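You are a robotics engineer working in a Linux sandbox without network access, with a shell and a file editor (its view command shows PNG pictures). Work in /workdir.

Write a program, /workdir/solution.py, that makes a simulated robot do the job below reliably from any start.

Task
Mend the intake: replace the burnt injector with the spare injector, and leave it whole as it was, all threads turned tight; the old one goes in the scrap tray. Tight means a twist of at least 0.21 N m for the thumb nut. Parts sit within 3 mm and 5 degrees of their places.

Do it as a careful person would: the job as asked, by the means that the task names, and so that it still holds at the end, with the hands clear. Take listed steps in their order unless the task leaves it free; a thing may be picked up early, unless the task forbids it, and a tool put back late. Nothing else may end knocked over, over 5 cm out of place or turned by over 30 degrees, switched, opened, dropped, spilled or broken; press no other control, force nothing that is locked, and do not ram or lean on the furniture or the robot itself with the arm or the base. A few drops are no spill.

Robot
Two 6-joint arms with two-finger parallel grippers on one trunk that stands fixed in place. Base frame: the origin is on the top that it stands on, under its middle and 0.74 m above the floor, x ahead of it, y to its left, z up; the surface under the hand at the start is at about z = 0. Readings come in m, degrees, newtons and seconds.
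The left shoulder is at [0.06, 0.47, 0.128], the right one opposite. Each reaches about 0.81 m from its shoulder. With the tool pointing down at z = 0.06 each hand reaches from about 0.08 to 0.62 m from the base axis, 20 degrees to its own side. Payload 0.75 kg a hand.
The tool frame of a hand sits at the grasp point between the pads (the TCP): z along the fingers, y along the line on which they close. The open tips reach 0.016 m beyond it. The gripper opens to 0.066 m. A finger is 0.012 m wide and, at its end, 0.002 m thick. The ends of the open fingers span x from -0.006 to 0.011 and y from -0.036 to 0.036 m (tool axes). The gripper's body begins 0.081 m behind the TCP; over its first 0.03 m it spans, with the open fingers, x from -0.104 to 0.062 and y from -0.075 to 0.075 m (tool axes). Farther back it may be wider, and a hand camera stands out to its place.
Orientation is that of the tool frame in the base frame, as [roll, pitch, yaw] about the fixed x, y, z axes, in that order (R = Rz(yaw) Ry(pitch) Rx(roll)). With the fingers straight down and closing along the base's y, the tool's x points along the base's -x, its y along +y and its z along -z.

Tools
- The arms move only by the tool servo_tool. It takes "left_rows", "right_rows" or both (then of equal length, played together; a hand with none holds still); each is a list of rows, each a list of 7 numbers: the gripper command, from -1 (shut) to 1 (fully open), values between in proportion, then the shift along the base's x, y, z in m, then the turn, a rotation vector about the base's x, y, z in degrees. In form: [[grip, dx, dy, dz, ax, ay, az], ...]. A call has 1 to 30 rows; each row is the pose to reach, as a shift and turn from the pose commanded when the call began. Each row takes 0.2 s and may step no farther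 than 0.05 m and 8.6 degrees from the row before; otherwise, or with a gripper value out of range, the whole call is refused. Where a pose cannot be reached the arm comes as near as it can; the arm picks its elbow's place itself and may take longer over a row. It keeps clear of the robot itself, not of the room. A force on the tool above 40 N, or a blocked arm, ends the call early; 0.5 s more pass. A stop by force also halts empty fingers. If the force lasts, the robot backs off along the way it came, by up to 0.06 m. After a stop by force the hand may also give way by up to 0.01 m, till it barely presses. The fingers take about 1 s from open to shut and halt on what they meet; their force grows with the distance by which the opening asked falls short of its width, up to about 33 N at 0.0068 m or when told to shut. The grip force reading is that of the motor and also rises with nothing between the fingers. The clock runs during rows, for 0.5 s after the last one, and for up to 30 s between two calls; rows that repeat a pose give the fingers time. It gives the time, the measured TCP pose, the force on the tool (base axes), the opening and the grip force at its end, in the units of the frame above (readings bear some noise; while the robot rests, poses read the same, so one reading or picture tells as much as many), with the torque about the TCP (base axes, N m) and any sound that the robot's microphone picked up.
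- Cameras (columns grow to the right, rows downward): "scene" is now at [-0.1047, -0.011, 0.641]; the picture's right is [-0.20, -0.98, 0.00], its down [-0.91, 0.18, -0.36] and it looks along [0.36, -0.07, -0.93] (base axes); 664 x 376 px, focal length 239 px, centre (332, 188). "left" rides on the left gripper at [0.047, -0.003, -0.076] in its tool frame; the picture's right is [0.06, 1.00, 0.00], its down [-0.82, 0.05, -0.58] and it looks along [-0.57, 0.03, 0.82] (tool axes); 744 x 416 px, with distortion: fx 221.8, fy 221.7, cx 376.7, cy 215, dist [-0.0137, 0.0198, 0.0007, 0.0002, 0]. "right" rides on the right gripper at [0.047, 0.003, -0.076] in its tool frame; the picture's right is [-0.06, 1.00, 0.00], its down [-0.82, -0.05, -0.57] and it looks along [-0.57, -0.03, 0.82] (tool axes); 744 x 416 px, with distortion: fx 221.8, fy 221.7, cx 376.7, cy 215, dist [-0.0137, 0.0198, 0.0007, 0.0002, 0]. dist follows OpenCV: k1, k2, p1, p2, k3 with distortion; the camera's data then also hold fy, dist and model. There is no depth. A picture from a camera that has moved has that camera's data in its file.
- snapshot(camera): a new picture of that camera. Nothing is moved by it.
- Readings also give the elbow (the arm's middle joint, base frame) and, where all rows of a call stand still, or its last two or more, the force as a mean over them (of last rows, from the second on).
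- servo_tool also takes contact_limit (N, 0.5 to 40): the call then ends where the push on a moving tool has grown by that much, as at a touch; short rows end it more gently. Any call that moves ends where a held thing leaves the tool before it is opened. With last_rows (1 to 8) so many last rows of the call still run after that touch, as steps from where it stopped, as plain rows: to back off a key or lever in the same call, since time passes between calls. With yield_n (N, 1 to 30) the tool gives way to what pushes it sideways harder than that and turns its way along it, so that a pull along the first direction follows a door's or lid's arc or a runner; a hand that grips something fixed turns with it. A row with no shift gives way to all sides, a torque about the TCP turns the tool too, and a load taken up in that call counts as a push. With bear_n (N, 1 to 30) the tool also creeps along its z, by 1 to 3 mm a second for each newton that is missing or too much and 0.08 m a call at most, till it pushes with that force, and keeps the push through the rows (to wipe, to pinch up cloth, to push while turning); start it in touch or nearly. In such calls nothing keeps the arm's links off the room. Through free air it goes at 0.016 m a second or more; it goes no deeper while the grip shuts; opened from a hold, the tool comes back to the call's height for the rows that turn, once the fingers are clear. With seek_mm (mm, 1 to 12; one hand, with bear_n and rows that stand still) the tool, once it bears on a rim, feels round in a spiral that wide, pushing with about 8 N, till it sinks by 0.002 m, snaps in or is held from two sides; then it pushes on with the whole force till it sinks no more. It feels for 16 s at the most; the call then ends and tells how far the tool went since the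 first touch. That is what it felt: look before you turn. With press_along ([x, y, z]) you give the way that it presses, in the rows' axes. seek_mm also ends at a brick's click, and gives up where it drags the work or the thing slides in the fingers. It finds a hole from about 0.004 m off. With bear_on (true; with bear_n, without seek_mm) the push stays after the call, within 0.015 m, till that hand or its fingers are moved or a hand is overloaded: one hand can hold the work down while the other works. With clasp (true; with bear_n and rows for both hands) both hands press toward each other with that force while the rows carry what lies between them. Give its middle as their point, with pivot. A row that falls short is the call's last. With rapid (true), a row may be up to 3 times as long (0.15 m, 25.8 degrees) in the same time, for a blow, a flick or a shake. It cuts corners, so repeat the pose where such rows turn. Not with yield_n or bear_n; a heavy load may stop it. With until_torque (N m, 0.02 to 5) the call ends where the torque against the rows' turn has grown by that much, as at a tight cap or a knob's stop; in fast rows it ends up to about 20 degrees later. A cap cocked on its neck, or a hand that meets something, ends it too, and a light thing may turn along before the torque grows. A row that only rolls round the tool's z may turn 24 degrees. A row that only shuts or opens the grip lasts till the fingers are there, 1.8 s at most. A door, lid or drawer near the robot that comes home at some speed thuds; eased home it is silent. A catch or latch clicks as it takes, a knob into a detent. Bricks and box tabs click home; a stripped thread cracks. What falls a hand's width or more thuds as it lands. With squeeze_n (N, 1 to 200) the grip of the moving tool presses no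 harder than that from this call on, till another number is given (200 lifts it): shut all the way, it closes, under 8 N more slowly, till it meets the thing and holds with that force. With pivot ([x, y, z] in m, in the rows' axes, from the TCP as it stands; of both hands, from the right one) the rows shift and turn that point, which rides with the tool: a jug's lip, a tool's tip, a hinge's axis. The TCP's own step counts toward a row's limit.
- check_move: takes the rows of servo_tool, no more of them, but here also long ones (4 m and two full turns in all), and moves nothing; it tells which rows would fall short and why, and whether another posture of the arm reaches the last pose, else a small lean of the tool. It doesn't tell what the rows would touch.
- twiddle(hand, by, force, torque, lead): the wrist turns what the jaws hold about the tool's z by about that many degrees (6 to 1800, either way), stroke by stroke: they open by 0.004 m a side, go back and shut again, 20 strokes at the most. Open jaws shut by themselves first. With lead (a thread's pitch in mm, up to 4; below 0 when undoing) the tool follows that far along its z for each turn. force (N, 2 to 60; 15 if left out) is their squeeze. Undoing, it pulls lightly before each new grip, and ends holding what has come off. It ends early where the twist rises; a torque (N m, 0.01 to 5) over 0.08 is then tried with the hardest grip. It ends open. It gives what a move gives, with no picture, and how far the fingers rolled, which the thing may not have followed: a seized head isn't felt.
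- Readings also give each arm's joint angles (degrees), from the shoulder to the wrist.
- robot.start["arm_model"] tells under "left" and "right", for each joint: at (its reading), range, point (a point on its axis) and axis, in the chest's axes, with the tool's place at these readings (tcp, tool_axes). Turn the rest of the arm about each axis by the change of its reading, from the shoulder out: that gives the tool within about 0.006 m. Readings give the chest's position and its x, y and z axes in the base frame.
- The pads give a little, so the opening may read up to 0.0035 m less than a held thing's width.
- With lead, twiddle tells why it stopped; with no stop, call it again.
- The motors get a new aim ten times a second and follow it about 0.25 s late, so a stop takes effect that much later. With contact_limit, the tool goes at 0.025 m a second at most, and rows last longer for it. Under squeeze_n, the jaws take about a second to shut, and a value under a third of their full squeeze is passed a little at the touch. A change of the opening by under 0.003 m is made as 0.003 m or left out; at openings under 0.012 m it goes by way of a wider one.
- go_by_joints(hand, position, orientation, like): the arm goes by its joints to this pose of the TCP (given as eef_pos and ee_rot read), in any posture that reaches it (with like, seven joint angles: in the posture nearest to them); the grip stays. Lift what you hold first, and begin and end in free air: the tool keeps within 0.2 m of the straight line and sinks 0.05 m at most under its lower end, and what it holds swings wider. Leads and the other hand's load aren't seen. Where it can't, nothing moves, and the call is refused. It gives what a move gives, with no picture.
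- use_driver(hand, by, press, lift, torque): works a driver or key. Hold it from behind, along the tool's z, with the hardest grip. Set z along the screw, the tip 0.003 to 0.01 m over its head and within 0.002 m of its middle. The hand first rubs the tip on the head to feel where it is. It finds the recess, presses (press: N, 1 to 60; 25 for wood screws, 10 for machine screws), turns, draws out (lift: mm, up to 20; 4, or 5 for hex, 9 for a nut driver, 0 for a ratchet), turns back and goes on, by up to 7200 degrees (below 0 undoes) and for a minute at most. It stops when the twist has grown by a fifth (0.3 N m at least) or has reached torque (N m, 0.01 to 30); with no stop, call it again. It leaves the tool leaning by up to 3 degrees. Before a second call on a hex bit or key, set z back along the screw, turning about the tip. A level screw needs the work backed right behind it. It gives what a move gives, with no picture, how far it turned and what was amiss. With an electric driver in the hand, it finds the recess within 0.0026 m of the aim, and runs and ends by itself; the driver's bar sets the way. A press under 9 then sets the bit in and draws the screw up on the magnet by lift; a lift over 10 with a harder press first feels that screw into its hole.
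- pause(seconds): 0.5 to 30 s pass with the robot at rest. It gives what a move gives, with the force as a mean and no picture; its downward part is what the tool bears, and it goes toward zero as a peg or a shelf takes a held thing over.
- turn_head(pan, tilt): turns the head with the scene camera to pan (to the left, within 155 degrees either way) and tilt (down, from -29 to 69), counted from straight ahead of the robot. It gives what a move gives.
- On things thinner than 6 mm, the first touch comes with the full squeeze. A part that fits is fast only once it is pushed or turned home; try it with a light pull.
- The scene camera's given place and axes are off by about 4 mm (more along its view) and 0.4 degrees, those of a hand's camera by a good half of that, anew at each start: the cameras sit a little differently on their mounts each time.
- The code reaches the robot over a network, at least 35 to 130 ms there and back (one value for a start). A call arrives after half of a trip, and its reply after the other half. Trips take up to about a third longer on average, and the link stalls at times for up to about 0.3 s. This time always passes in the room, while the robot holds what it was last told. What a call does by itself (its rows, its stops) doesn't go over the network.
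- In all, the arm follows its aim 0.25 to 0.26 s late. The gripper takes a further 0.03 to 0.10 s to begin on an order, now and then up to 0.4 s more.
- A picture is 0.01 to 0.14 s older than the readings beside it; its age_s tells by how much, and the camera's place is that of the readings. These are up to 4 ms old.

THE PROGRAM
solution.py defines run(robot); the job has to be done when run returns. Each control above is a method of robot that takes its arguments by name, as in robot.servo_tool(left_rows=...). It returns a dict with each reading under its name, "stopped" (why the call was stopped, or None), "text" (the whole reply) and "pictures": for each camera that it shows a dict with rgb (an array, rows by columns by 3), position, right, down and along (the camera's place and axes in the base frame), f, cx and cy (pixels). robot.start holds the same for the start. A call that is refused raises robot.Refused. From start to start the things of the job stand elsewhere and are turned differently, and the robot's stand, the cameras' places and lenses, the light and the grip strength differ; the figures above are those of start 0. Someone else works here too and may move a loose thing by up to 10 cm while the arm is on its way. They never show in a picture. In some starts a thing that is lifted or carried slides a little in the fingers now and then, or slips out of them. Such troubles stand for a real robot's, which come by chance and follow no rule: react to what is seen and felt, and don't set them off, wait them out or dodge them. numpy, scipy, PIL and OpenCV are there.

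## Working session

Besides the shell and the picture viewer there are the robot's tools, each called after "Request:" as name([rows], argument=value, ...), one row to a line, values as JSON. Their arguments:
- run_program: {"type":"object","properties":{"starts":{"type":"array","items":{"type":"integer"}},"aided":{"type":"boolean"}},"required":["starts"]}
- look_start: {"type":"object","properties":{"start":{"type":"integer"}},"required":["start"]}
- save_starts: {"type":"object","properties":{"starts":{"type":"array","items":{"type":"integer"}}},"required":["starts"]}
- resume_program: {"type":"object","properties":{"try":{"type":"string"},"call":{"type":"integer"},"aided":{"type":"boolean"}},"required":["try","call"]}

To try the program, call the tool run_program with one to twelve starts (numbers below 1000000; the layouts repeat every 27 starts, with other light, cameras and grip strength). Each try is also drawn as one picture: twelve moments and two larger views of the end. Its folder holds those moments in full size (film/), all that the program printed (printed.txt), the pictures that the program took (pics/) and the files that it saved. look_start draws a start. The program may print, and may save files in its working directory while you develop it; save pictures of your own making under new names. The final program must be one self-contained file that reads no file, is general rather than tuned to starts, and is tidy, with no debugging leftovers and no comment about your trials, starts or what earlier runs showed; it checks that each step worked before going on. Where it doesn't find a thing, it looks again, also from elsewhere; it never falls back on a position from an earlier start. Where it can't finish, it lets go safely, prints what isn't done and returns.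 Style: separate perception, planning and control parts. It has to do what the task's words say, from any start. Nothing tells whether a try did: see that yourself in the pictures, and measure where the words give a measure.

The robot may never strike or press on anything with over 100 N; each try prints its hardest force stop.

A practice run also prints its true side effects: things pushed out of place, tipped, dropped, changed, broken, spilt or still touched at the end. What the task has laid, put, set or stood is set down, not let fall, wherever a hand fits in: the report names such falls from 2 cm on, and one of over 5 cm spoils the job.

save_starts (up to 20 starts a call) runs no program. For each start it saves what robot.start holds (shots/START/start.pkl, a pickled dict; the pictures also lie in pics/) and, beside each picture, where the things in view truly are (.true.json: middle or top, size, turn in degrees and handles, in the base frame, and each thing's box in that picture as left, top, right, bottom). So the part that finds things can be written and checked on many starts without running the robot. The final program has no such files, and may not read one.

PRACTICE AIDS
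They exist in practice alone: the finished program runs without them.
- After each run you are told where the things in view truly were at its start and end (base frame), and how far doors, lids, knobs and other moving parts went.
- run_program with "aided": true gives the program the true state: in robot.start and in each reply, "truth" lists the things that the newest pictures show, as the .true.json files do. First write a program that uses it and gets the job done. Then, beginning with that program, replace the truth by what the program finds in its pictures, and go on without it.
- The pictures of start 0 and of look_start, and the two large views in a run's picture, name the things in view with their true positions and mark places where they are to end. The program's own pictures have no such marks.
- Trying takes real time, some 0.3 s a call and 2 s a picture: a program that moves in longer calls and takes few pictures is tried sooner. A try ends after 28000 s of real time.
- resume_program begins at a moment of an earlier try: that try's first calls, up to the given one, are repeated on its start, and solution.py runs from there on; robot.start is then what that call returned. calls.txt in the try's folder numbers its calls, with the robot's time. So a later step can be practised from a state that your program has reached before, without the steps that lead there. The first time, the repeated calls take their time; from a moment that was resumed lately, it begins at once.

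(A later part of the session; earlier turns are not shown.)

```bash
cd /workdir/dev && cat src/30_views.py src/35_find.py
```

```text
# ======================================================================================
# Perception, part 2: pictures, and fitting shapes to their edges
# ======================================================================================

PIXEL_ORIGIN = 0.5
EDGE_WEIGHT = 0.4
LEAST_MERIT, PLAIN_MERIT = 0.34, 0.55
SHADOW, SHADOW_RANGE = 0.5, 0.14


@dataclass
class Edges:
    """Visible edge points, with the change of colour expected across each, in light and in shadow."""
    points: np.ndarray
    normals: np.ndarray
    changes: np.ndarray

    def pick(self, chosen):
        return Edges(self.points[chosen], self.normals[chosen], self.changes[chosen])


@dataclass
class Match:
    """The motion that lays bodies onto their picture, and how much of their outline agrees."""
    motion: np.ndarray
    share: float
    count: int
    amounts: np.ndarray
    information: np.ndarray

    @property
    def merit(self):
        """The share, less for a match that rests on few edges or lies far from what was expected."""
        return self.share * min(1.0, self.count / 45) - 0.008 * self.amounts @ self.amounts


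class View:
    """One picture with its lens, the believed pose of its camera, and the hand's own bodies in it."""

    def __init__(self, picture):
        self.rgb = np.asarray(picture["rgb"])
        axes = np.column_stack([picture["right"], picture["down"], picture["along"]])
        self.frame = pose(picture["position"], Rotation.from_matrix(axes).as_matrix())
        self.focal = np.array([picture["f"], picture.get("fy", picture["f"])], float)
        self.centre = np.array([picture["cx"], picture["cy"]], float) - PIXEL_ORIGIN
        self.lens = np.array(picture.get("dist", np.zeros(5)), float)
        self.size = np.array(self.rgb.shape[1::-1])
        self.own = []
        self._blurred = {}

    @property
    def eye(self):
        return self.frame[:3, 3]

    def _distort(self, flat):
        k1, k2, p1, p2, k3 = self.lens
        x, y = flat[..., 0], flat[..., 1]
        r2 = np.minimum(x * x + y * y, 5.0)
        gain = 1 + r2 * (k1 + r2 * (k2 + r2 * k3))
        return np.stack([x * gain + 2 * p1 * x * y + p2 * (r2 + 2 * x * x),
                         y * gain + 2 * p2 * x * y + p1 * (r2 + 2 * y * y)], -1)

    def project(self, points):
        local = (np.asarray(points, float) - self.eye) @ self.frame[:3, :3]
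        flat = np.clip(local[..., :2] / np.maximum(local[..., 2:], 1e-4), -9, 9)
        return self._distort(flat) * self.focal + self.centre

    def rays(self, pixels):
        seen = (np.asarray(pixels, float) - self.centre) / self.focal
        flat = seen.copy()
        for _ in range(8):
            flat += 0.8 * (seen - self._distort(flat))
        return unit(np.concatenate([flat, np.ones_like(flat[..., :1])], -1)) @ self.frame[:3, :3].T

    def on_level(self, pixels, height):
        """Where the rays of some pixels meet a level plane."""
        rays = self.rays(pixels)
        return self.eye + rays * (height - self.eye[2]) / np.minimum(rays[..., 2:], -1e-3)

    def inside(self, pixels, margin=2):
        return np.all((pixels >= margin) & (pixels <= self.size - 1 - margin), axis=-1)

    def colours(self, pixels, blur):
        if blur not in self._blurred:
            self._blurred[blur] = cv2.GaussianBlur(self.rgb.astype(np.float32), (0, 0), blur)
        grid = np.asarray(pixels, np.float32).reshape(len(pixels), -1, 2)
        found = cv2.remap(self._blurred[blur], grid, None, cv2.INTER_LINEAR,
                          borderMode=cv2.BORDER_REPLICATE)
        return found.reshape(*np.shape(pixels)[:-1], 3)

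    def trace(self, bodies, pixels):
        """Distance and expected colour at some pixels, with the bench behind the bodies."""
        rays = self.rays(pixels)
        depth, colour = cast(bodies, self.eye, rays)
        missed = np.isinf(depth)
        depth[missed], colour[missed] = -self.eye[2] / np.minimum(rays[missed, 2], -1e-3), BENCH_BLUE
        return depth, colour

    def edges(self, bodies, others=(), least_contrast=18.0):
        """The edges of the bodies that should show, given the other bodies round them."""
        points, tangents, source = [], [], []
        for number, body in enumerate(bodies):
            eye = apply(inverse(body.frame), self.eye)
            for index, shape in enumerate(body.shapes):
                p, t = shape.outline(eye)
                points.append(apply(body.frame, p))
                tangents.append(t @ body.frame[:3, :3].T)
                source.append(np.tile([number, index], (len(p), 1)))
        points, tangents, source = np.vstack(points), np.vstack(tangents), np.vstack(source)
        pixels = self.project(points)
        along = unit(self.project(points + 1e-4 * tangents) - pixels)
        _, spaced = np.unique(np.column_stack([np.round(pixels / 1.5), source]), axis=0, return_index=True)
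        keep = spaced[self.inside(pixels[spaced], 3)]
        points, pixels, normals = points[keep], pixels[keep], along[keep, ::-1] * [1, -1]
        steps = np.array([-1.3, -0.15, 0.15, 1.3])[:, None, None]
        depth, colour = self.trace([*bodies, *others], (pixels + steps * normals).reshape(-1, 2))
        depth, colour = depth.reshape(4, -1), colour.reshape(4, -1, 3)
        distance = np.linalg.norm(points - self.eye, axis=1)
        exposed = depth[1:3].max(0) > distance - 0.6 * MM
        exposed &= np.abs(depth[1:3] - distance).min(0) < 0.025 * distance
        sharp = np.linalg.norm(colour[2] - colour[1], axis=1) > 0.7 * least_contrast
        plain = np.linalg.norm(colour[3] - colour[0], axis=1) > least_contrast
        plain &= np.sum((colour[3] - colour[0]) * (colour[2] - colour[1]), axis=1) > 0
        shaded = colour * np.where((depth < distance + 6 * MM) & (distance < SHADOW_RANGE), SHADOW, 1.0)[..., None]
        changes = unit(np.stack([colour[3] - colour[0], shaded[3] - shaded[0]], axis=1))
        return Edges(points, normals, changes).pick(exposed & sharp & plain)

    def strength(self, edges, pixels, blur):
        """How much the picture looks like each expected edge at the pixels (edges, places, 2)."""
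        step = max(0.8, blur) * edges.normals[:, None]
        change = self.colours(pixels + step, blur) - self.colours(pixels - step, blur)
        agreeing = (change @ edges.changes.transpose(0, 2, 1)).max(2)
        return np.maximum(agreeing, 0) ** 2 / (np.linalg.norm(change, axis=2) + 1e-6)

    def offsets(self, edges, pixels, reach):
        """For each edge, the way along its normal to the best match and the trust in that match."""
        steps = np.arange(-reach - 0.5, reach + 0.75, 0.5)
        profile = self.strength(edges, pixels[:, None] + steps[:, None] * edges.normals[:, None], 0.7)
        peaks = (profile[:, 1:-1] >= profile[:, :-2]) & (profile[:, 1:-1] > profile[:, 2:])
        worth = peaks * np.sqrt(profile[:, 1:-1]) * np.exp(-0.5 * (steps[1:-1] / reach) ** 2)
        best, rows = worth.argmax(1) + 1, np.arange(len(pixels))
        before, top, after = (profile[rows, best + k] for k in (-1, 0, 1))
        fine = np.clip(0.25 * (after - before) / np.maximum(2 * top - before - after, 1e-6), -0.5, 0.5)
        trust = np.clip((top - 3.0) / 14.0, 0, 1) * (worth.max(1) > 0) * self.inside(pixels)
        return steps[best] + fine, trust


def freedom(pivot, shifts=(), turns=()):
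    """Small motions of one standard deviation each: shifts, and turns about the pivot."""
    rows = [np.r_[shift, 0, 0, 0] for shift in shifts]
    rows += [np.r_[np.cross(pivot, np.radians(turn)), np.radians(turn)] for turn in turns]
    return np.array(rows)


def motion_of(twist, pivot):
    """The finite motion for a twist, exact for turns about the pivot."""
    turn = turn_about(pivot, np.degrees(twist[3:]))
    return shifted(turn, twist[:3] + np.cross(twist[3:], pivot))


def rough_guesses(view, edges, free, pivot, keep):
    """The most promising amounts of the free motions, from a randomised search."""
    random = np.random.default_rng(1)
    edges = edges.pick(random.permutation(len(edges.points))[:220])
    guesses = np.zeros((1, len(free)))
    for spread, blur, survivors in ((1.2, 3.0, 40), (0.4, 2.0, 25), (0.15, 1.2, 12)):
        parents = guesses[random.integers(len(guesses), size=1300)]
        guesses = np.vstack([guesses, parents + spread * random.normal(size=parents.shape)])
        twists = guesses @ free
        turns = Rotation.from_rotvec(twists[:, 3:]).as_matrix()
        moved = np.einsum("gij,nj->ngi", turns, edges.points - pivot) + pivot
        moved += twists[:, :3] + np.cross(twists[:, 3:], pivot)
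        score = np.tanh(view.strength(edges, view.project(moved), blur) / 22.0).mean(0)
        guesses = guesses[np.argsort(0.002 * np.sum(guesses ** 2, 1) - score)[:survivors]]
    chosen = [guesses[0]]
    for guess in guesses[1:]:
        if len(chosen) < keep and min(norm(guess - other) for other in chosen) > 0.8:
            chosen.append(guess)
    return chosen


def refine(view, bodies, others, free, pivot, amounts, reaches=(5.0, 3.0, 2.0)):
    """Robust least squares on the distances between expected and seen edges."""
    information = np.eye(len(free))
    for reach in reaches:
        start = motion_of(amounts @ free, pivot)
        edges = view.edges([body.moved(start) for body in bodies], others)
        if len(edges.points) < 8:
            return Match(start, 0.0, 0, amounts, information)
        home = apply(inverse(start), edges.points)
        for _ in range(3):
            points = apply(motion_of(amounts @ free, pivot), home)
            pixels = view.project(points)
            wanted, trust = view.offsets(edges, pixels, reach)
            speeds = free[None, :, :3] + np.cross(free[None, :, 3:], points[:, None])
            slopes = (view.project(points[:, None] + 1e-3 * speeds) - pixels[:, None]) / 1e-3
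            slopes = np.einsum("nkc,nc->nk", slopes, edges.normals)
            step = np.zeros(len(free))
            for _ in range(4):
                weights = EDGE_WEIGHT * trust / (1 + ((wanted - slopes @ step) / (0.25 * reach)) ** 2)
                information = slopes.T @ (weights[:, None] * slopes) + np.eye(len(free))
                step = np.linalg.solve(information, slopes.T @ (weights * wanted) - amounts)
            amounts = amounts + step
    share = np.mean(trust * np.exp(-0.5 * ((wanted - slopes @ step) / 0.8) ** 2))
    return Match(motion_of(amounts @ free, pivot), float(share), len(trust), amounts, information)


def fit(view, bodies, others, pivot, free, search=True):
    """Move the bodies together, within the given freedom, onto their edges in the picture."""
    guesses = [np.zeros(len(free))]
    if search:
        edges = view.edges(bodies, others)
        if len(edges.points) >= 8:
            guesses += rough_guesses(view, edges, free, pivot, 2)
    return max((refine(view, bodies, others, free, pivot, guess) for guess in guesses),
               key=lambda match: match.share)


# ======================================================================================
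# Perception, part 3: finding things by their colours
# ======================================================================================

def tone(colour):
    """The logarithm of brightness, and two axes of hue."""
    red, green, blue = np.moveaxis(np.asarray(colour, float), -1, 0)
    light = (red + green + blue) / 3 + 12
    return np.stack([np.log(light), (red - green) / light, (blue - (red + green) / 2) / light], -1)


def likeness(seen, expected, spread=0.11):
    """1 where two tones agree; a hue may be paler or deeper more easily than it may be another."""
    error, depth = seen - expected, np.linalg.norm(expected[..., 1:], axis=-1)
    along = np.sum(error[..., 1:] * unit(expected[..., 1:]), -1)
    across = np.sum(error[..., 1:] ** 2, -1) - along ** 2
    return np.exp(-0.5 * ((error[..., 0] / 0.55) ** 2 + (along / (spread + 0.3 * depth)) ** 2
                          + across / (spread + 0.14 * depth) ** 2))


class Region:
    """The convex outline of some points on the bench."""

    def __init__(self, points):
        self.sides = ConvexHull(np.asarray(points)[:, :2]).equations

    def depth(self, points):
        """How far inside the outline points lie."""
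        return -(np.asarray(points)[..., :2] @ self.sides[:, :2].T + self.sides[:, 2]).max(-1)


@dataclass
class Sighting:
    """A thing's pose in a picture, with how well its colours and its edges bear that out."""
    frame: np.ndarray
    evidence: float
    colour: float
    merit: float

    @property
    def sure(self):
        return self.evidence > 0 and self.colour > 0.0 and self.merit > LEAST_MERIT

    @property
    def worth(self):
        return self.evidence * self.merit ** 2


class Finder:
    """Looks for things in one picture, given the bodies that are known already."""

    def __init__(self, view, known):
        self.view, self.known = view, known
        self.grid = np.stack(np.meshgrid(*map(np.arange, view.size)), -1).astype(float)
        self.rays = view.rays(self.grid)
        self.tones = tone(cv2.GaussianBlur(view.rgb, (0, 0), 0.6))
        bench = tone(BENCH_BLUE)
        bluish = (self.tones[..., 2] > 0.25) & (self.tones[..., 1] < -0.2)
        if bluish.mean() > 0.02:
            usual = np.median(self.tones[bluish], axis=0)
            self.tones -= (usual - bench) * [0.8, 0.2, 0.2]
            bench = bench + (usual - bench) * [0.2, 0.8, 0.8]
        self.bench = likeness(self.tones, bench, 0.02)
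        depth, colour = cast(known, view.eye, self.rays.reshape(-1, 3))
        self.depth = depth.reshape(self.bench.shape)
        explained = likeness(self.tones, tone(colour).reshape(self.tones.shape)) * np.isfinite(self.depth)
        self.background = np.maximum(np.maximum(self.bench, explained), 0.15)
        self.counts = np.ones(self.bench.shape, bool)

    def bench_places(self):
        """Points of the robot's own bench that show bare."""
        places = self.view.on_level(self.grid, 0.0)
        near = (np.abs(places[..., 0] - 0.1) < 0.7) & (np.abs(places[..., 1]) < 0.62)
        blue = cv2.morphologyEx(np.uint8((self.bench > 0.2) & near), cv2.MORPH_OPEN, np.ones((9, 9)))
        return places[::2, ::2][blue[::2, ::2] > 0]

    def unclaimed(self, points):
        """Whether each of some points is in view with nothing unknown on it."""
        pixels = self.view.project(points)
        columns, rows = np.clip(np.round(pixels), 0, self.view.size - 1).astype(int).T
        return self.view.inside(pixels) & ((self.bench > 0.1) | np.isfinite(self.depth))[rows, columns]

    def keep_to(self, region):
        """Leave out the pixels whose rays end beyond a region of the bench."""
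        self.counts = region.depth(self.view.on_level(self.grid, 0.0)) > 0

    def evidence(self, body):
        """The log odds of the body against what else would show there: in all, and for each pixel."""
        pixels = self.view.project(body.corners)
        low = np.clip(pixels.min(0), 0, self.view.size).astype(int)
        high = np.clip(pixels.max(0) + 2, 0, self.view.size).astype(int)
        stride = max(1, int(np.sqrt(np.prod(high - low) / 900)))
        window = np.s_[low[1]:high[1]:stride, low[0]:high[0]:stride]
        depth, colour = cast([body], self.view.eye, self.rays[window].reshape(-1, 3))
        shown = (depth < self.depth[window].ravel()) & self.counts[window].ravel()
        if not shown.any():
            return 0.0, -1.0
        expected = tone(colour[shown])
        alike = likeness(self.tones[window].reshape(-1, 3)[shown], expected)
        odds = np.log((0.15 + alike) / (0.15 + self.background[window].ravel()[shown]))
        weights = 0.3 + np.minimum(np.linalg.norm(expected[:, 1:], axis=1), 1.0)
        return float(odds @ weights * stride ** 2), float(odds @ weights / weights.sum())

    def blobs(self, colour, region):
        """The middles of the unexplained patches of a colour over a region, the largest first."""
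        hidden = self.view.eye[2] + np.nan_to_num(self.depth, posinf=9.0) * self.rays[..., 2] > 0.05
        mask = (likeness(self.tones, tone(0.9 * np.array(colour))) > 1.3 * self.background) & self.counts & ~hidden
        mask &= region.depth(self.view.on_level(self.grid, 0.0)) > -0.05
        mask = cv2.morphologyEx(np.uint8(mask), cv2.MORPH_OPEN, np.ones((3, 3)))
        _, labels, stats, _ = cv2.connectedComponentsWithStats(mask)
        weights = cv2.distanceTransform(mask, cv2.DIST_L2, 3) ** 2
        return np.reshape([np.average(self.grid[labels == k], axis=0, weights=weights[labels == k])
                           for k in 1 + np.argsort(-stats[1:, cv2.CC_STAT_AREA])[:20]], (-1, 2))

    def guesses(self, thing, rest, blobs, region, ground):
        """Poses that put a telltale of the thing, resting one way, on a blob of its colour."""
        for (point, _), found in zip(thing.telltales, blobs):
            height = apply(rest, point)[2]
            for blob in found[region.depth(self.view.on_level(found, height)) > 0][:7]:
                place = self.view.on_level(blob, height + ground(self.view.on_level(blob, height)))
                for yaw in range(0, 360, 20):
                    turned = upright((0, 0, 0), yaw) @ rest
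                    yield shifted(turned, place - apply(turned, point))

    def shortlist(self, thing, frames, count):
        """So many poses that differ from each other, the likeliest by their colours."""
        chosen = []
        for frame in sorted(frames, key=lambda frame: -self.evidence(Body(thing.shapes, frame))[0]):
            if len(chosen) < count and all(norm(frame[:3, 3] - other[:3, 3]) > max(0.02, thing.shapes[0].extent)
                                           or thing.angle(frame, other) > 50 for other in chosen):
                chosen.append(frame)
        return chosen

    def climb(self, thing, frame):
        """Slide and turn a guess on the bench while its evidence grows."""
        random = np.random.default_rng(2)
        best = self.evidence(Body(thing.shapes, frame))[0]
        for scale in np.geomspace(1.0, 0.1, 70):
            shift, turn = np.split(scale * random.normal(size=3), [2])
            motion = turn_about(Body(thing.shapes, frame).middle, 12 * turn * Z)
            trial = shifted(motion @ frame, 0.25 * thing.shapes[0].extent * np.r_[shift, 0])
            evidence = self.evidence(Body(thing.shapes, trial))[0]
            if evidence > best:
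                frame, best = trial, evidence
        return frame

    def confirm(self, thing, frame, shift=4 * MM, turn=8.0, lift=0.5 * MM):
        """Fit the thing's edges near a pose."""
        body = Body(thing.shapes, frame)
        turns = [turn * Z] + ([] if abs(frame[2, 2]) > 0.9 else [6 * frame[:3, 2], 4 * np.cross(Z, frame[:3, 2])])
        free = freedom(body.middle, [shift * X, shift * Y, lift * Z], turns)
        match = fit(self.view, [body], self.known, body.middle, free)
        return Sighting(match.motion @ frame, *self.evidence(body.moved(match.motion)), match.merit)

    def find(self, thing, region, ground, perches=()):
        """The best sighting of a thing on the bench or on one of some perches, or None."""
        blobs = [self.blobs(colour, region) for _, colour in thing.telltales]
        chosen, count = self.shortlist(thing, perches, 2), max(2, 6 // len(thing.rests))
        for rest in thing.rests:
            chosen += self.shortlist(thing, self.guesses(thing, rest, blobs, region, ground), count)
        size = thing.shapes[0].extent
        sightings = [self.confirm(thing, self.climb(thing, frame), 2 * MM + 0.04 * size, min(10.0, 0.4 / size))
                     for frame in chosen]
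        sure = [s for s in sightings if s.sure and region.depth(Body(thing.shapes, s.frame).middle) > 0]
        return max(sure, key=lambda s: s.worth, default=None)
```

```bash
cd /workdir/dev && cat src/36_hand.py src/38_scene.py src/40_arm.py
```

```text
# ======================================================================================
# Perception, part 4: where a hand truly is
# ======================================================================================

class HandEstimate:
    """A Kalman filter on what lies between an arm's readings and its true pose.

    Its state: six joint offsets (degrees), the arm's stand against the intake (x, y in mm and a
    turn), and a passing residue at the tool (shift in mm and turn) that fades as the arm moves.
    """

    LASTING = np.array([1.5, 1.2, 1.5, 3.0, 3.5, 2.0, 4.0, 4.0, 1.2])
    PASSING = np.array([1.2, 1.2, 1.2, 0.45, 0.45, 0.45])

    def __init__(self, linkage):
        self.linkage = linkage
        self.centre = np.zeros(3)
        self.state = np.zeros(15)
        self.covariance = np.diag(np.r_[self.LASTING, self.PASSING] ** 2)
        self.joints = None
        self.mount = None
        self.calibrated = False

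    def stand(self, state):
        axes = about_z(state[8])
        return pose(self.centre - axes @ self.centre + np.r_[state[6:8], 0] * MM, axes)

    def tool(self, joints, state=None):
        state = self.state if state is None else state
        tool = self.stand(state) @ self.linkage.forward(joints + state[:6])[0]
        return pose(tool[:3, 3] + state[9:12] * MM, rotation(state[12:]) @ tool[:3, :3])

    def joints_for(self, tools):
        """The joint readings at which the hand is truly at some poses; nan beyond reach."""
        tools = shifted(tools, -self.state[9:12] * MM)
        tools[..., :3, :3] = rotation(-self.state[12:]) @ tools[..., :3, :3]
        return self.linkage.solve(inverse(self.stand(self.state)) @ tools) - self.state[:6]

    def age(self, joints):
        """Let the residue fade by how far the arm has come since the last look."""
        moved = 99.0 if self.joints is None else norm((joints - self.joints) * [1, 1, 1, 1, 0.5, 0.2])
        kept = np.exp(-0.15 - moved / 25.0)
        fade = np.r_[np.ones(9), np.full(6, kept)]
        self.state, self.joints = self.state * fade, joints
        self.covariance = self.covariance * np.outer(fade, fade)
        self.covariance[9:, 9:] += np.diag((1 - kept ** 2) * self.PASSING ** 2)

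    def spread(self, widen):
        """A root of the covariance, and for each of its columns how the room seems to move."""
        root = np.linalg.cholesky(self.covariance) * widen
        tool, rows = self.tool(self.joints), []
        for column in root.T:
            change = tool @ inverse(self.tool(self.joints, self.state + 0.01 * column))
            rows.append(np.r_[change[:3, 3], np.radians(rotation_vector(change))] / 0.01)
        return root, np.array(rows)

    def measure_mount(self, view, read_pose, opening):
        """Find the camera's place on the hand from where the fingers show."""
        free = freedom(view.eye, 2 * MM * np.eye(3), 0.2 * np.eye(3))
        match = fit(view, finger_bodies(read_pose, opening), [], view.eye, free)
        self.mount = inverse(read_pose) @ inverse(match.motion) @ view.frame

    def place(self, view, opening, load):
        """Give a picture the believed pose of its camera, and the bodies that ride with it."""
        tool = self.tool(self.joints)
        view.frame = tool @ self.mount
        view.own = finger_bodies(tool, opening) + ([load.moved(tool)] if load else [])

    def observe(self, view, landmarks, others):
        """Correct the state by the landmarks in a placed picture; False if they don't show."""
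        best = None
        for widen in (1.0, 2.5):
            root, free = self.spread(widen)
            match = fit(view, landmarks, others + view.own, view.eye, free)
            if match.count >= 50 and match.share > (best[1].share + 0.1 if best else LEAST_MERIT):
                best = root, match
            if match.count < 50 or match.share > 0.45:
                break
        if best:
            root, match = best
            self.state = self.state + root @ match.amounts
            self.covariance = root @ np.linalg.inv(match.information) @ root.T + 1e-6 * np.eye(15)
            self.calibrated = True
        return best is not None


# ======================================================================================
# Perception, part 5: what is known of the scene
# ======================================================================================

CLOSE_RANGE = 0.24


class Scene:
    """The things of the job and their believed poses; a pose is None while a thing is lost or held."""

    def __init__(self, shoulders):
        self.intake = Thing("intake", INTAKE, [((-0.032, 0.046, 0.012), RED), ((0, -0.036, 0.157), BRASS)])
        self.tray = Thing("scrap tray", TRAY, [((0, 0, 0.03), RED)], solids=TRAY_WALLS)
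        patches = [((x, y, z), PAPER) for x in (-0.1, 0, 0.1) for y, z in ((-0.05, 0.08), (0.03, 0))]
        self.leaflet = Thing("leaflet", LEAFLET, patches, solids=LEAFLET_SPACE)
        self.nut, self.cap = a_nut(), a_cap()
        self.burnt = an_injector("burnt injector", BROWN, (52, 36, 22))
        self.spare = an_injector("spare injector", YELLOW, (140, 140, 140))
        self.parts = [self.nut, self.cap, self.burnt, self.spare]
        self.robot = [Body(MAST, np.eye(4)), *(Body(ARM_FOOT, pose(place * [1, 1, 0])) for place in shoulders)]
        self.bench, self.bench_points, self.free_places = None, np.zeros((0, 3)), []

    def solids(self, *without):
        things = [self.intake, self.tray, self.leaflet, *self.parts]
        return self.robot + [thing.solid for thing in things if thing.frame is not None and thing not in without]

    def landmarks(self):
        """The bodies that are fixed to the intake, and all the others."""
        fixed = [self.intake, *(part for part in self.parts if part.seated)]
        return [thing.body for thing in fixed if thing.frame is not None], self.solids(*fixed)

    def seat_of(self, part):
        return self.intake.frame @ part.seat

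    def assume_assembled(self):
        for part in (self.nut, self.cap, self.burnt):
            part.frame, part.seated, part.inspected = self.seat_of(part), True, True

    def lose(self, thing, near=None):
        if thing.frame is not None or near is not None:
            thing.last_place = near if thing.frame is None else thing.frame[:3, 3]
        thing.frame = None
        if thing in self.parts:
            thing.seated = thing.inspected = False

    def ground(self, place):
        """The height of what a small thing would lie on there."""
        bodies = [thing.solid for thing in (self.intake, self.tray) if thing.frame is not None]
        return max(0.0, 0.03 - cast(bodies, np.r_[place[:2], 0.03], -Z[None])[0][0])

    def map_bench(self, view):
        """Add what an overview shows of the bench to its outline."""
        self.bench_points = np.vstack([self.bench_points, Finder(view, self.robot).bench_places()])
        if len(self.bench_points) > 200:
            self.bench = Region(self.bench_points)

    def map_free_places(self, view):
        """Note the places of the bench that show bare, but for what known things hide."""
        finder = Finder(view, self.solids())
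        disc = np.array([[x, y, 0] for x in range(-5, 6) for y in range(-5, 6) if x * x + y * y <= 26]) * 0.01
        grid = np.array(list(itertools.product(np.arange(-0.3, 0.8, 0.04), np.arange(-0.6, 0.61, 0.04), [0.0])))
        self.free_places = [place for place in grid[self.bench.depth(grid) > 0.06]
                            if finder.unclaimed(place + disc).mean() > 0.9]

    def perches(self, thing):
        """Poses off the level ground in which a part may have come to rest."""
        if thing not in self.parts:
            return []
        frames = [self.intake.frame @ hole for hole in REST_HOLES if thing.stemmed]
        if not any(part.seated and part.seat[2, 3] == thing.seat[2, 3] for part in self.parts):
            frames += [shifted(self.seat_of(thing), share * thing.entry * Z) for share in (0, 0.5, 1)]
        return [frame @ upright((0, 0, 0), yaw) for frame in frames for yaw in range(0, 360, 30)]

    def find(self, view, thing, least=0.0):
        """Look for a thing anywhere in a picture; returns the merit of the sighting, or 0 without a better one."""
        finder = Finder(view, self.solids(thing) + view.own)
        if thing is self.leaflet:
            finder.keep_to(self.bench)
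        sighting = finder.find(thing, self.bench, self.ground, self.perches(thing))
        if sighting is None or sighting.merit < least:
            return 0.0
        thing.frame = sighting.frame
        if thing in self.parts:
            thing.seated = False
            thing.inspected = norm(thing.body.middle - view.eye) < CLOSE_RANGE and sighting.merit > PLAIN_MERIT
            if view.own:
                self.track(view, thing)
        return sighting.merit

    def track(self, view, thing, shift=2 * MM, lift=1.5 * MM):
        """Follow a thing that should be near its believed pose; True if it is there."""
        body, others = thing.body, self.solids(thing) + view.own
        middle, tilt = body.middle, 0.5 if thing.frame[2, 2] > 0.995 else 3.0
        shifts, turns = [shift * X, shift * Y, lift * Z], [tilt * X, tilt * Y, 5 * Z]
        match = fit(view, [body], others, middle, freedom(middle, shifts, turns))
        if thing in self.parts and match.merit < 0.62:
            loose = fit(view, [body], others, middle, freedom(middle, (shift + 3 * MM) * np.eye(3), 12 * np.eye(3)))
            match = loose if loose.merit > match.merit + 0.08 else match
        if match.merit > LEAST_MERIT:
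            thing.frame = match.motion @ thing.frame
            thing.level()
        return match.merit > LEAST_MERIT

    def track_in_hand(self, view, tool, load):
        """Follow a held part, whose frame is given in the tool's, as it slides between the pads."""
        body, others = load.moved(tool), self.solids() + view.own[:len(FINGERS)]
        pad, (x, y, z) = apply(tool, PAD), tool[:3, :3].T
        matches = [fit(view, [body], others, pad, freedom(pad, [way * x, 0.3 * MM * y, way * z],
                                                          [0.5 * x, turn * y, 0.5 * z, turn * body.frame[:3, 2]]))
                   for way, turn in ((1.2 * MM, 2.0), (4 * MM, 10.0))]
        match = matches[1] if matches[1].merit > matches[0].merit + 0.04 else matches[0]
        if match.merit > LEAST_MERIT:
            load.frame = inverse(tool) @ match.motion @ body.frame
        return match.merit > LEAST_MERIT

    def check_seat(self, view, part):
        """Measure a part that should be at its seat, and note whether it is home; None if it doesn't show."""
        if not self.track(view, part, 0.5 * MM, 2.5 * MM):
            return None
        self.track(view, part, 0.5 * MM, 0.5 * MM)
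        seat = self.seat_of(part)
        shift, askew = part.frame[:3, 3] - seat[:3, 3], part.angle(part.frame, seat)
        highest = THREAD_LENGTH if part is self.nut else 0.0
        part.seated = norm(shift[:2]) < 2.5 * MM and -3 * MM < shift[2] < highest + 2.5 * MM and askew < 3.2
        part.inspected = True
        if part.seated:
            part.frame = upright(seat[:3, 3] + np.clip(shift[2], 0, highest) * Z, heading(part.frame[:, 0]))
        return part.seated

    def check_twist(self, view, part):
        """Note whether a seated part that is mostly hidden has been turned, going by its colours."""
        finder, seat = Finder(view, self.solids(part) + view.own), self.seat_of(part)
        evidence = {angle: finder.evidence(Body(part.shapes, seat @ upright((0, 0, 0), angle)))[0]
                    for angle in range(-45, 46)}
        best = max(evidence, key=evidence.get)
        if abs(best) > 4 and evidence[best] > evidence[0] + 40:
            part.frame, part.seated = seat @ upright((0, 0, 0), best), False
        return part.seated

    def on_stud(self):
        shift = difference(self.nut.frame, self.seat_of(self.nut))[0]
        return norm(shift[:2]) < 4 * MM and abs(shift[2]) < self.nut.entry

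    def in_tray(self, part):
        if self.tray.frame is None:
            return False
        return bool(np.all(np.abs(apply(inverse(self.tray.frame), part.body.middle)) < (0.06, 0.045, 0.05)))


# ======================================================================================
# Planning, part 1: the arms' kinematics
# ======================================================================================

MOVING_JOINTS = [0, 1, 3, 4, 5, 6]


def in_reach(joints):
    return not np.isnan(joints).any()


class Linkage:
    """An arm with waist, shoulder, elbow and a three-joint wrist, measured from its model."""

    def __init__(self, model, chest):
        points, at = np.array(model["point"]) + chest, np.array(model["at"])
        self.side = float(np.sign(model["axis"][0][2]))
        self.shoulder, elbow, wrist = points[1], points[3], points[5]
        self.upper, self.fore = norm(elbow - self.shoulder), norm(wrist - elbow)
        self.hand = norm(np.array(model["tcp"]) + chest - wrist)
        upper_arm = about_z(-self.side * at[0]) @ (elbow - self.shoulder)
        self.crook = float(np.degrees(np.arctan2(upper_arm[0], upper_arm[2]))) - at[1]
        self.limits = np.array(model["range"])[MOVING_JOINTS]

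    def forward(self, q):
        """The tool's pose, and the places of elbow and wrist."""
        waist = about_z(self.side * q[0])
        elbow = self.shoulder + self.upper * (waist @ about_y(q[1] + self.crook))[:, 2]
        forearm = waist @ about_y(q[1] + q[2])
        wrist = elbow + self.fore * forearm[:, 2]
        axes = forearm @ about_z(self.side * q[3]) @ about_y(q[4]) @ about_z(self.side * q[5])
        return pose(wrist + self.hand * axes[:, 2], axes), elbow, wrist

    def spheres(self, q):
        """Middles and radii that cover the links; the upper arm runs straight, then crooks to the elbow."""
        _, elbow, wrist = self.forward(q)
        crook = self.shoulder + self.upper * (about_z(self.side * q[0]) @ about_y(q[1]))[:, 2]
        middles = np.vstack([np.linspace(self.shoulder, crook, 16)[8:], np.linspace(elbow, wrist, 10)])
        return middles, np.r_[np.linspace(0.034, 0.04, 8), np.full(10, 0.05)]

    def solve(self, tools):
        """Joint angles (elbow up, wrist bent down) for tool poses; nan beyond reach."""
        x, y, z = np.moveaxis(tools[..., :3, 3] - self.hand * tools[..., :3, 2] - self.shoulder, -1, 0)
        cosine = (x * x + y * y + z * z - self.upper ** 2 - self.fore ** 2) / (2 * self.upper * self.fore)
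        bend = np.arccos(np.where(np.abs(cosine) < 1, cosine, np.nan))
        raised = np.arctan2(self.fore * np.sin(bend), self.upper + self.fore * np.cos(bend))
        waist, upper = np.arctan2(y, x), np.arctan2(np.hypot(x, y), z) - raised
        cw, sw, cf, sf = np.cos(waist), np.sin(waist), np.cos(upper + bend), np.sin(upper + bend)
        forearm = np.array([[cf * cw, cf * sw, -sf], [-sw, cw, 0 * cw], [sf * cw, sf * sw, cf]])
        rest = np.einsum("ij...,...jk->ik...", forearm, tools[..., :3, :3])
        roll, spin = np.arctan2(rest[1, 2], rest[0, 2]), np.arctan2(rest[2, 1], -rest[2, 0])
        angles = np.degrees(np.stack([waist, upper, bend, roll, np.arccos(np.clip(rest[2, 2], -1, 1)), spin], -1))
        return angles * [self.side, 1, 1, self.side, 1, self.side] + [0, -self.crook, self.crook, 0, 0, 0]

    def jacobian(self, q):
        """The tool's shift (m) and turn (degrees) for one degree of each joint."""
        tool = self.forward(q)[0]
        return np.column_stack([np.concatenate(difference(self.forward(q + 1e-3 * e)[0], tool)) / 1e-3
                                for e in np.eye(6)])
```

```bash
cd /workdir/dev && cat src/45_plan.py
```

```text
# ======================================================================================
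# Planning, part 2: room to move
# ======================================================================================

AMPLE = 0.02
TRAVEL_MARGIN = 0.012


def skin(shapes, spacing):
    """Points spread over the surfaces of some shapes."""
    found = []
    for shape in shapes:
        steps = [np.linspace(low, high, 2 + int((high - low) / spacing))
                 for low, high in zip(shape.corners.min(0), shape.corners.max(0))]
        grid = np.stack(np.meshgrid(*steps), -1).reshape(-1, 3)
        points = np.vstack([grid[np.abs(shape.distance(grid)) < 0.6 * spacing], shape.corners])
        for _ in range(4):
            gap = shape.distance(points)
            slope = np.column_stack([shape.distance(points + 1e-6 * axis) - gap for axis in np.eye(3)])
            points = points - gap[:, None] * unit(slope)
        found.append(points)
    return np.vstack(found)


FINGER_SKIN = skin(FINGERS[1], 6 * MM)
FINGER_MARGINS = np.interp(FINGER_SKIN[:, 2], (-0.06, 0.01), (4 * MM, 1 * MM))
PALM = [box((-104, 62), (-75, 75), (-135, -81), ROBOT_GREY, 999), box((32, 66), (-22, 22), (-90, -68), ROBOT_GREY, 999)]
PALM_SKIN, PALM_CORNERS = skin(PALM, 12 * MM), Body(PALM, np.eye(4)).corners
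PALM_MARGIN = 7 * MM


def finger_points(opening):
    return np.vstack([(FINGER_SKIN + opening / 2 * Y) * [1, side, 1] for side in (-1, 1)])


def rooms(hand, joints, opening, solids, load=None):
    """The room, beyond their margins, that fingers and load, palm and links each have to the bench and each solid."""
    tool, (links, radii) = hand.tool(joints), hand.linkage.spheres(joints)
    carried = load.corners if load else np.zeros((0, 3))
    points = np.vstack([links, apply(tool, np.vstack([PALM_SKIN, finger_points(opening), carried]))])
    margins = np.r_[radii, np.full(len(PALM_SKIN), PALM_MARGIN), FINGER_MARGINS, FINGER_MARGINS, np.zeros(len(carried))]
    gaps = np.vstack([points[:, 2], np.full((len(solids), len(points)), np.inf)])
    for gap, body in zip(gaps[1:], solids):
        local, corners = apply(inverse(body.frame), points), np.vstack([shape.corners for shape in body.shapes])
        near = np.maximum(corners.min(0) - local, local - corners.max(0)).max(1) < margins + AMPLE
        if near.any():
            gap[near] = body.distance(points[near])
    return np.minimum(AMPLE, np.minimum.reduceat(gaps - margins, [0, len(links), len(links) + len(PALM_SKIN)], axis=1))


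def reach(hand, tools):
    """The joints for some poses; nan where they aren't well within the arm's limits."""
    joints = hand.joints_for(tools)
    low = np.maximum(hand.linkage.limits[:, 0] + 6, [-135, -99, hand.linkage.crook + 20, -130, 18, -180])
    high = np.minimum(hand.linkage.limits[:, 1] - 6, [135, 99, 151, 130, 180, 180])
    return np.where(np.all((low < joints) & (joints < high), axis=-1, keepdims=True), joints, np.nan)


def home(waist=0.0):
    """The joints with the hand drawn in and held high."""
    return np.array([waist, -17.0, 80.0, 0.0, 117.0, 0.0])


def raised(hand, joints, height):
    """The joints with the tool lifted to a height, and drawn in as far as that needs; nan if none do."""
    tool = hand.tool(joints)
    if tool[2, 3] >= height:
        return joints
    inward = unit((hand.linkage.shoulder - tool[:3, 3]) * [1, 1, 0])
    options = reach(hand, np.array([shifted(tool, (height - tool[2, 3]) * Z + way * inward)
                                    for way in np.arange(0, 0.2, 0.02)]))
    return next((found for found in options if np.abs(found - joints).max() < 90), joints * np.nan)


def ways(hand, start, goal):
    """Lists of joints that lead from start to goal, the low and plain ones first."""
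    ends, found = np.array([hand.tool(start), hand.tool(goal)]), []
    for height in np.arange(min(*ends[:, 2, 3], 0.38), 0.40, 0.025):
        first, last = raised(hand, start, height), raised(hand, goal, height)
        found += [(height, [first, last]), (height + 0.25, [first, home(first[0]), home(last[0]), last])]
    random = np.random.default_rng(0)
    for spread in np.linspace(0.04, 0.25, 200):
        corners = shifted(ends, spread * random.uniform((-1, -1, 0), 1, (2, 3)))
        if np.abs(reach(hand, corners) - [start, goal]).max() < 90:
            found.append((corners[:, 2, 3].max() + spread + 0.03, reach(hand, corners)))
    return [[start, *way, goal] for _, way in sorted(found, key=lambda option: option[0]) if in_reach(way)]


def route(hand, start, goal, opening, solids, load):
    """The best way through joint space that keeps its distance, as a list of joints; None if all touch."""
    def room(joints):
        return rooms(hand, joints, opening, solids, load)

    def steps(way):
        fine = np.vstack([np.linspace(a, b, 2 + int(norm((b - a) * [1, 1, 1, 0.5, 0.5, 0.25]) / 2.0))[1:]
                          for a, b in zip(way, way[1:])])
        return itertools.chain(*(fine[first::8] for first in (4, 0, 2, 6, 1, 3, 5, 7)))

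    ends = np.minimum(room(start), room(goal))
    wanted, needed = np.minimum(ends, TRAVEL_MARGIN) - 1.5 * MM, np.minimum(ends - 3 * MM, 0)
    best, least = None, np.inf
    for way in ways(hand, start, goal):
        lack = 0.0
        for there in map(room, steps(way)):
            lack = max(lack, (wanted - there).max()) if np.all(there > needed) else np.inf
            if lack >= least:
                break
        if lack < least:
            best, least = way[1:], lack
        if least == 0:
            break
    return best


# ======================================================================================
# Planning, part 3: what it costs to take or leave a part
# ======================================================================================

HOVER = 0.055
LIFT = 0.02
FINGER_ROOM, LEAST_FINGER_ROOM = 0.013, 0.007
MOST_LEAN = 65.0


@dataclass(eq=False)
class Grasp:
    """A hand's tool pose in the frame of a part, and the width between its pads."""
    hand: str
    frame: np.ndarray
    width: float
    cost: float = 0.0
    can_fit: bool = True


@dataclass(eq=False)
class Spot:
    """A pose to take a part from or let it go in, on a thing or on the bench; it goes in from so far above."""
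    local: np.ndarray
    on: Thing = None
    entry: float = 0.0
    cost: float = 0.0
    is_seat: bool = False
    tumbles_to: np.ndarray = None

    @property
    def frame(self):
        return self.local if self.on is None else self.on.frame @ self.local

    @property
    def outcome(self):
        return Spot(self.frame if self.tumbles_to is None else self.tumbles_to)


@dataclass
class Contact:
    """A grasp at a spot, and how wide the fingers open there."""
    grasp: Grasp
    spot: Spot
    opening: float


def pinches(part, hands):
    """All ways to pinch a part in which the fingers touch it nowhere but at their pads."""
    body, found = Body(part.shapes, np.eye(4)), []
    for grip in part.grips:
        shut, parted = (finger_points(grip.width + room) for room in (0, LEAST_FINGER_ROOM))
        for (spin, cost), tilt in itertools.product(grip.spins.items(), range(-180, 180, 15)):
            frame = grip.frame @ pose(axes=about_z(spin) @ about_y(tilt) @ DOWN) @ pose(-PAD)
            if body.distance(apply(frame, shut)).min() > -0.7 * MM < body.distance(apply(frame, parted)).min() - 2.5 * MM:
                found += [Grasp(hand, frame, grip.width, cost, grip.can_fit) for hand in hands]
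    return found


class Efforts:
    """A table of what it costs to use each of some grasps at each of some spots.

    It is filled in from the arms' postures; the room round the hand is checked entry by entry, on demand.
    """

    def __init__(self, planner, grasps, spots, solids):
        self.hands, self.grasps, self.spots, self.solids = planner.hands, grasps, spots, solids
        self.costs, self.openings = np.full((len(grasps), len(spots)), np.inf, np.float32), {}
        self.grasp_frames = np.array([grasp.frame for grasp in grasps])
        self.grasp_costs = np.array([grasp.cost for grasp in grasps], np.float32)
        self.spot_frames = np.reshape([spot.frame for spot in spots], (-1, 4, 4))
        self.rises = np.array([spot.entry + LIFT for spot in spots])
        seats, spot_costs = np.array([spot.is_seat for spot in spots], bool), np.array([spot.cost for spot in spots])
        possible = self.grasp_frames[:, :3, 2] @ self.spot_frames[:, 2, :3].T < -np.cos(np.radians(MOST_LEAN))
        possible &= np.logical_or.outer([grasp.can_fit for grasp in grasps], ~seats)
        for name, now in planner.postures().items():
            g, s = np.nonzero(possible & np.array([[grasp.hand == name] for grasp in grasps]))
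            tools = self.spot_frames[s] @ self.grasp_frames[g]
            clear = (tools[:, 2] @ np.c_[PALM_CORNERS, np.ones(len(PALM_CORNERS))].T).min(1) > PALM_MARGIN
            g, s, tools = g[clear], s[clear], tools[clear]
            costs = spot_costs[s] + (lean(tools) / 15 + (lean(tools) / 35) ** 2) * (1 + seats[s])
            costs += self.strain(self.postures(name, g, s), now)
            for failed in planner.failures[name]:
                alike = np.sum(tools[:, :3, :3] * failed[:3, :3], axis=(1, 2)) > 1 + 2 * np.cos(np.radians(20))
                costs += 4.0 * (alike & (np.linalg.norm(tools[:, :3, 3] - failed[:3, 3], axis=1) < 0.02))
            self.costs[g, s] = np.where(np.isnan(costs), np.inf, costs)

    def postures(self, hand, g, s):
        """The joints at the spot, on the way there, and with the part lifted."""
        tools = self.spot_frames[s] @ self.grasp_frames[g]
        lifted = shifted(tools, np.multiply.outer(self.rises[s], Z))
        return reach(self.hands[hand], np.array([tools, backed(tools, HOVER / 2), backed(tools, HOVER), lifted]))

    @staticmethod
    def strain(postures, now):
        """A cost that grows with the way to go and toward the arm's limits; nan if the postures don't join up."""
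        _, _, elbow, roll, pitch, spin = postures[0].T
        excess = [(80 - elbow) / 25, (elbow - 142) / 6, np.abs(roll) / 60, (38 - pitch) / 8, (np.abs(spin) - 130) / 25,
                  np.abs(postures[0] - now).sum(1) / 400]
        return np.where(np.abs(postures - postures[0]).max(axis=(0, 2)) < 45, np.maximum(excess, 0).sum(0), np.nan)

    def check(self, g, s):
        """Add the cost of tight room to an entry; True if that was known already or adds nothing."""
        if (g, s) in self.openings:
            return True
        grasp, extra = self.grasps[g], np.inf
        postures = self.postures(grasp.hand, g, s)
        for finger_room, cost in ((FINGER_ROOM, 0.0), (LEAST_FINGER_ROOM, 1.5)):
            self.openings[g, s] = opening = grasp.width + finger_room
            gaps = (rooms(self.hands[grasp.hand], joints, opening, self.solids).min() for joints in postures)
            gaps = list(itertools.takewhile(lambda gap: gap >= 0, gaps))
            if len(gaps) == len(postures):
                extra = cost + max(0.0, 1 - min(gaps) / (4 * MM))
                break
        self.costs[g, s] += extra
        return extra == 0

    def contact(self, g, s):
        return Contact(self.grasps[g], self.spots[s], self.openings[g, s])


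def cheapest_chain(in_hand, leaves, releases, retakes):
    """The cheapest way to a goal, given what it costs to have each grasp in hand and to take it anew at a stop.

    Returns its cost, and the entries of the tables that it uses, as (table, grasp, spot).
    """
    remaining = [leaves.costs.min(1)]
    for _ in range(3 if releases.spots else 0):
        onward = (retakes.costs + (retakes.grasp_costs + remaining[-1])[:, None]).min(0)
        remaining.append((releases.costs + onward).min(1))
    totals = in_hand + np.array(remaining)
    (stops, g), chain = np.unravel_index(totals.argmin(), totals.shape), []
    for later in remaining[:stops][::-1]:
        onward = retakes.costs + (retakes.grasp_costs + later)[:, None]
        s = np.argmin(releases.costs[g] + onward.min(0))
        chain.append((releases, g, s))
        g = onward[:, s].argmin()
        chain.append((retakes, g, s))
    return totals.min(), [*chain, (leaves, g, leaves.costs[g].argmin())]


# ======================================================================================
# Planning, part 4: which hand takes a part how, and where it goes
# ======================================================================================

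NUT_HOLD = 0.034


@dataclass
class Strokes:
    """The hand that turns the nut, and how far its last joint is free to turn either way."""
    hand: str
    tight_end: float
    loose_end: float


class Planner:
    """Chooses hands, grasps, spots and viewpoints for the scene as it is believed to be."""

    AWKWARD = 6.0
    PATIENCE = 4000

    def __init__(self, scene, hands, postures):
        self.scene, self.hands, self.postures = scene, hands, postures
        self.grasps = {part: pinches(part, hands) for part in scene.parts}
        self.failures = {hand: [] for hand in hands}

    def avoid(self, hand, tool):
        """Prefer other ways from now on to a pose at which a hand has failed."""
        self.failures[hand].append(tool)

    def has_room(self, hand, tool, opening):
        """Whether a hand can still go to a pose that has moved since it was planned."""
        joints = self.hands[hand].joints_for(tool)
        return in_reach(joints) and rooms(self.hands[hand], joints, opening, self.scene.solids()).min() > -3 * MM

    def seat_spots(self, part):
        rise = THREAD_LENGTH if part is self.scene.nut else 0.0
        return [Spot(shifted(part.seat, rise * Z) @ yaw, self.scene.intake, part.entry - rise, is_seat=True)
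                for yaw in yaws(30 if part.round else 360)]

    def tray_spots(self):
        return [Spot(pose((x, 0, TRAY_FLOOR)) @ yaw, self.scene.tray, cost=20 * abs(x))
                for x in (0, -0.025, 0.025) for yaw in yaws(30)]

    def open_places(self, part, spacing):
        """Places on the bench with their costs, the best first: near the intake, and well away from tall things."""
        scene, chosen = self.scene, []
        places, solids = np.reshape(scene.free_places, (-1, 3)), scene.solids(part)
        room, headroom = (np.min([body.distance(places + height * Z) for body in bodies], axis=0)
                          for bodies, height in ((solids, 0.01), (scene.robot, 0.14)))
        costs = 1.0 + 6 * np.linalg.norm(places - scene.intake.frame[:3, 3], axis=1)
        costs += 20 * np.maximum(0.08 - room, 0) + 25 * np.maximum(0.16 - headroom, 0)
        costs += 20 * np.maximum(0.16 - scene.bench.depth(places), 0)
        if scene.leaflet.frame is not None:
            ways = np.linspace(scene.intake.frame[:3, 3], places, 12).reshape(-1, 3) + 0.1 * Z
            costs += 40 * np.maximum(0.08 - scene.leaflet.solid.distance(ways), 0).reshape(12, -1).mean(0)
        for k in np.argsort(costs):
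            if room[k] > 0.05 and all(norm(places[k] - place) > spacing for place, _ in chosen):
                chosen.append((places[k], costs[k]))
        return chosen

    def parking_spots(self, part):
        return [Spot(pose(place) @ yaw, cost=cost) for place, cost in self.open_places(part, 0.05) for yaw in yaws(45)]

    def stops(self, part):
        """Spots to let a part go at, any way up, to take it anew."""
        spots = []
        for (place, cost), yaw in itertools.product(self.open_places(part, 0.11)[:10], yaws(45)):
            there = pose(place) @ yaw
            spots += [Spot(there @ rest, cost=cost + (rest[2, 2] < 0.9)) for rest in part.rests]
            spots += [Spot(there @ start, cost=cost + 4, tumbles_to=there @ end) for start, end in part.tumbles]
        return spots

    def search(self, part, grasps, goals, starts):
        """The first contact of the best way to one of some goals, with stops where that is better, or None.

        Without spots to start from, the part is in the first of the grasps already.
        """
        def table(spots):
            return Efforts(self, grasps, spots, self.scene.solids(part))

        takes, leaves, (least, contact) = table(starts), table(goals), (np.inf, None)
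        in_hand = np.r_[0.0, np.full(len(grasps) - 1, np.inf)]
        for with_stops in (False, True):
            stops = self.stops(part) if with_stops else []
            releases, retakes = table(stops), table([stop.outcome for stop in stops])
            for _ in range(self.PATIENCE):
                cost, chain = cheapest_chain(takes.costs.min(1) + takes.grasp_costs if starts else in_hand,
                                             leaves, releases, retakes)
                if cost >= least:
                    break
                if starts:
                    chain.insert(0, (takes, chain[0][1], takes.costs[chain[0][1]].argmin()))
                if all(efforts.check(g, s) for efforts, g, s in chain):
                    least, contact = cost, chain[0][0].contact(*chain[0][1:])
            if least < self.AWKWARD + min(goal.cost for goal in goals):
                break
        return contact

    def take(self, part, goals):
        """How to take a part on its way to one of some goals, or None."""
        levelled = part.frame @ upright((0, 0, 0), heading(part.frame[2]) + 90)
        poses = [levelled @ yaw for yaw in yaws(30)] if part.round else [part.frame]
        return self.search(part, self.grasps[part], goals, [Spot(frame, entry=part.entry) for frame in poses])

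    def leave(self, part, goals, held):
        """Where to let go of a held part on its way to one of some goals, or None."""
        return self.search(part, [replace(held, cost=np.inf), *self.grasps[part]], goals, [])

    def nut_tool(self, hand, spin):
        """The tool's pose round the nut on its stud, with the last joint at that angle; nan beyond reach."""
        place = np.r_[self.scene.seat_of(self.scene.nut)[:2, 3], self.scene.nut.frame[2, 3] + NUT_HOLD]
        return self.hands[hand].tool(np.r_[self.hands[hand].joints_for(pose(place, DOWN))[:5], spin])

    def strokes(self):
        """The best hand and range to turn the nut with, or None."""
        nut, options, spins = self.scene.nut, [], np.arange(-160, 161, 16)
        for name, hand in self.hands.items():
            grasps = [Grasp(name, self.nut_tool(name, spin), nut.grips[0].width) for spin in spins]
            efforts = Efforts(self, grasps, [Spot(np.eye(4))], self.scene.solids(nut))
            for g in np.flatnonzero(efforts.costs < np.inf):
                efforts.check(g, 0)
            for free, run in itertools.groupby(range(len(spins)), key=lambda g: efforts.costs[g, 0] < np.inf):
                run = list(run)
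                if free and len(run) > 4:
                    ends = sorted(spins[[run[0], run[-1]]], key=lambda spin: -hand.linkage.side * spin)
                    options.append((efforts.costs[run].min() - 0.15 * len(run), Strokes(name, *ends)))
        return min(options, key=lambda option: option[0], default=(0, None))[1]

    def lookouts(self, place, distance, hands, load=None):
        """Hands and joints that point the fingers at a place from free air, the easiest first."""
        options, solids, now = [], self.scene.solids(), self.postures()
        for name, yaw, slant, extra in itertools.product(hands, range(0, 360, 45), (0, 20, 40), (0, 0.04, 0.1)):
            hand = self.hands[name]
            outward = unit((place - hand.linkage.shoulder) * [1, 1, 0])
            tool = backed(pose(place, rotation(slant * np.cross(outward, Z)) @ about_z(yaw) @ DOWN), distance + extra)
            joints = reach(hand, tool)
            if in_reach(joints):
                options.append((slant / 15 + 50 * extra + np.abs(joints - now[name]).sum() / 150, name, joints))
        for _, name, joints in sorted(options, key=lambda option: option[0]):
            if rooms(self.hands[name], joints, FULL_OPENING, solids, load).min() > 0.018:
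                yield name, joints
```

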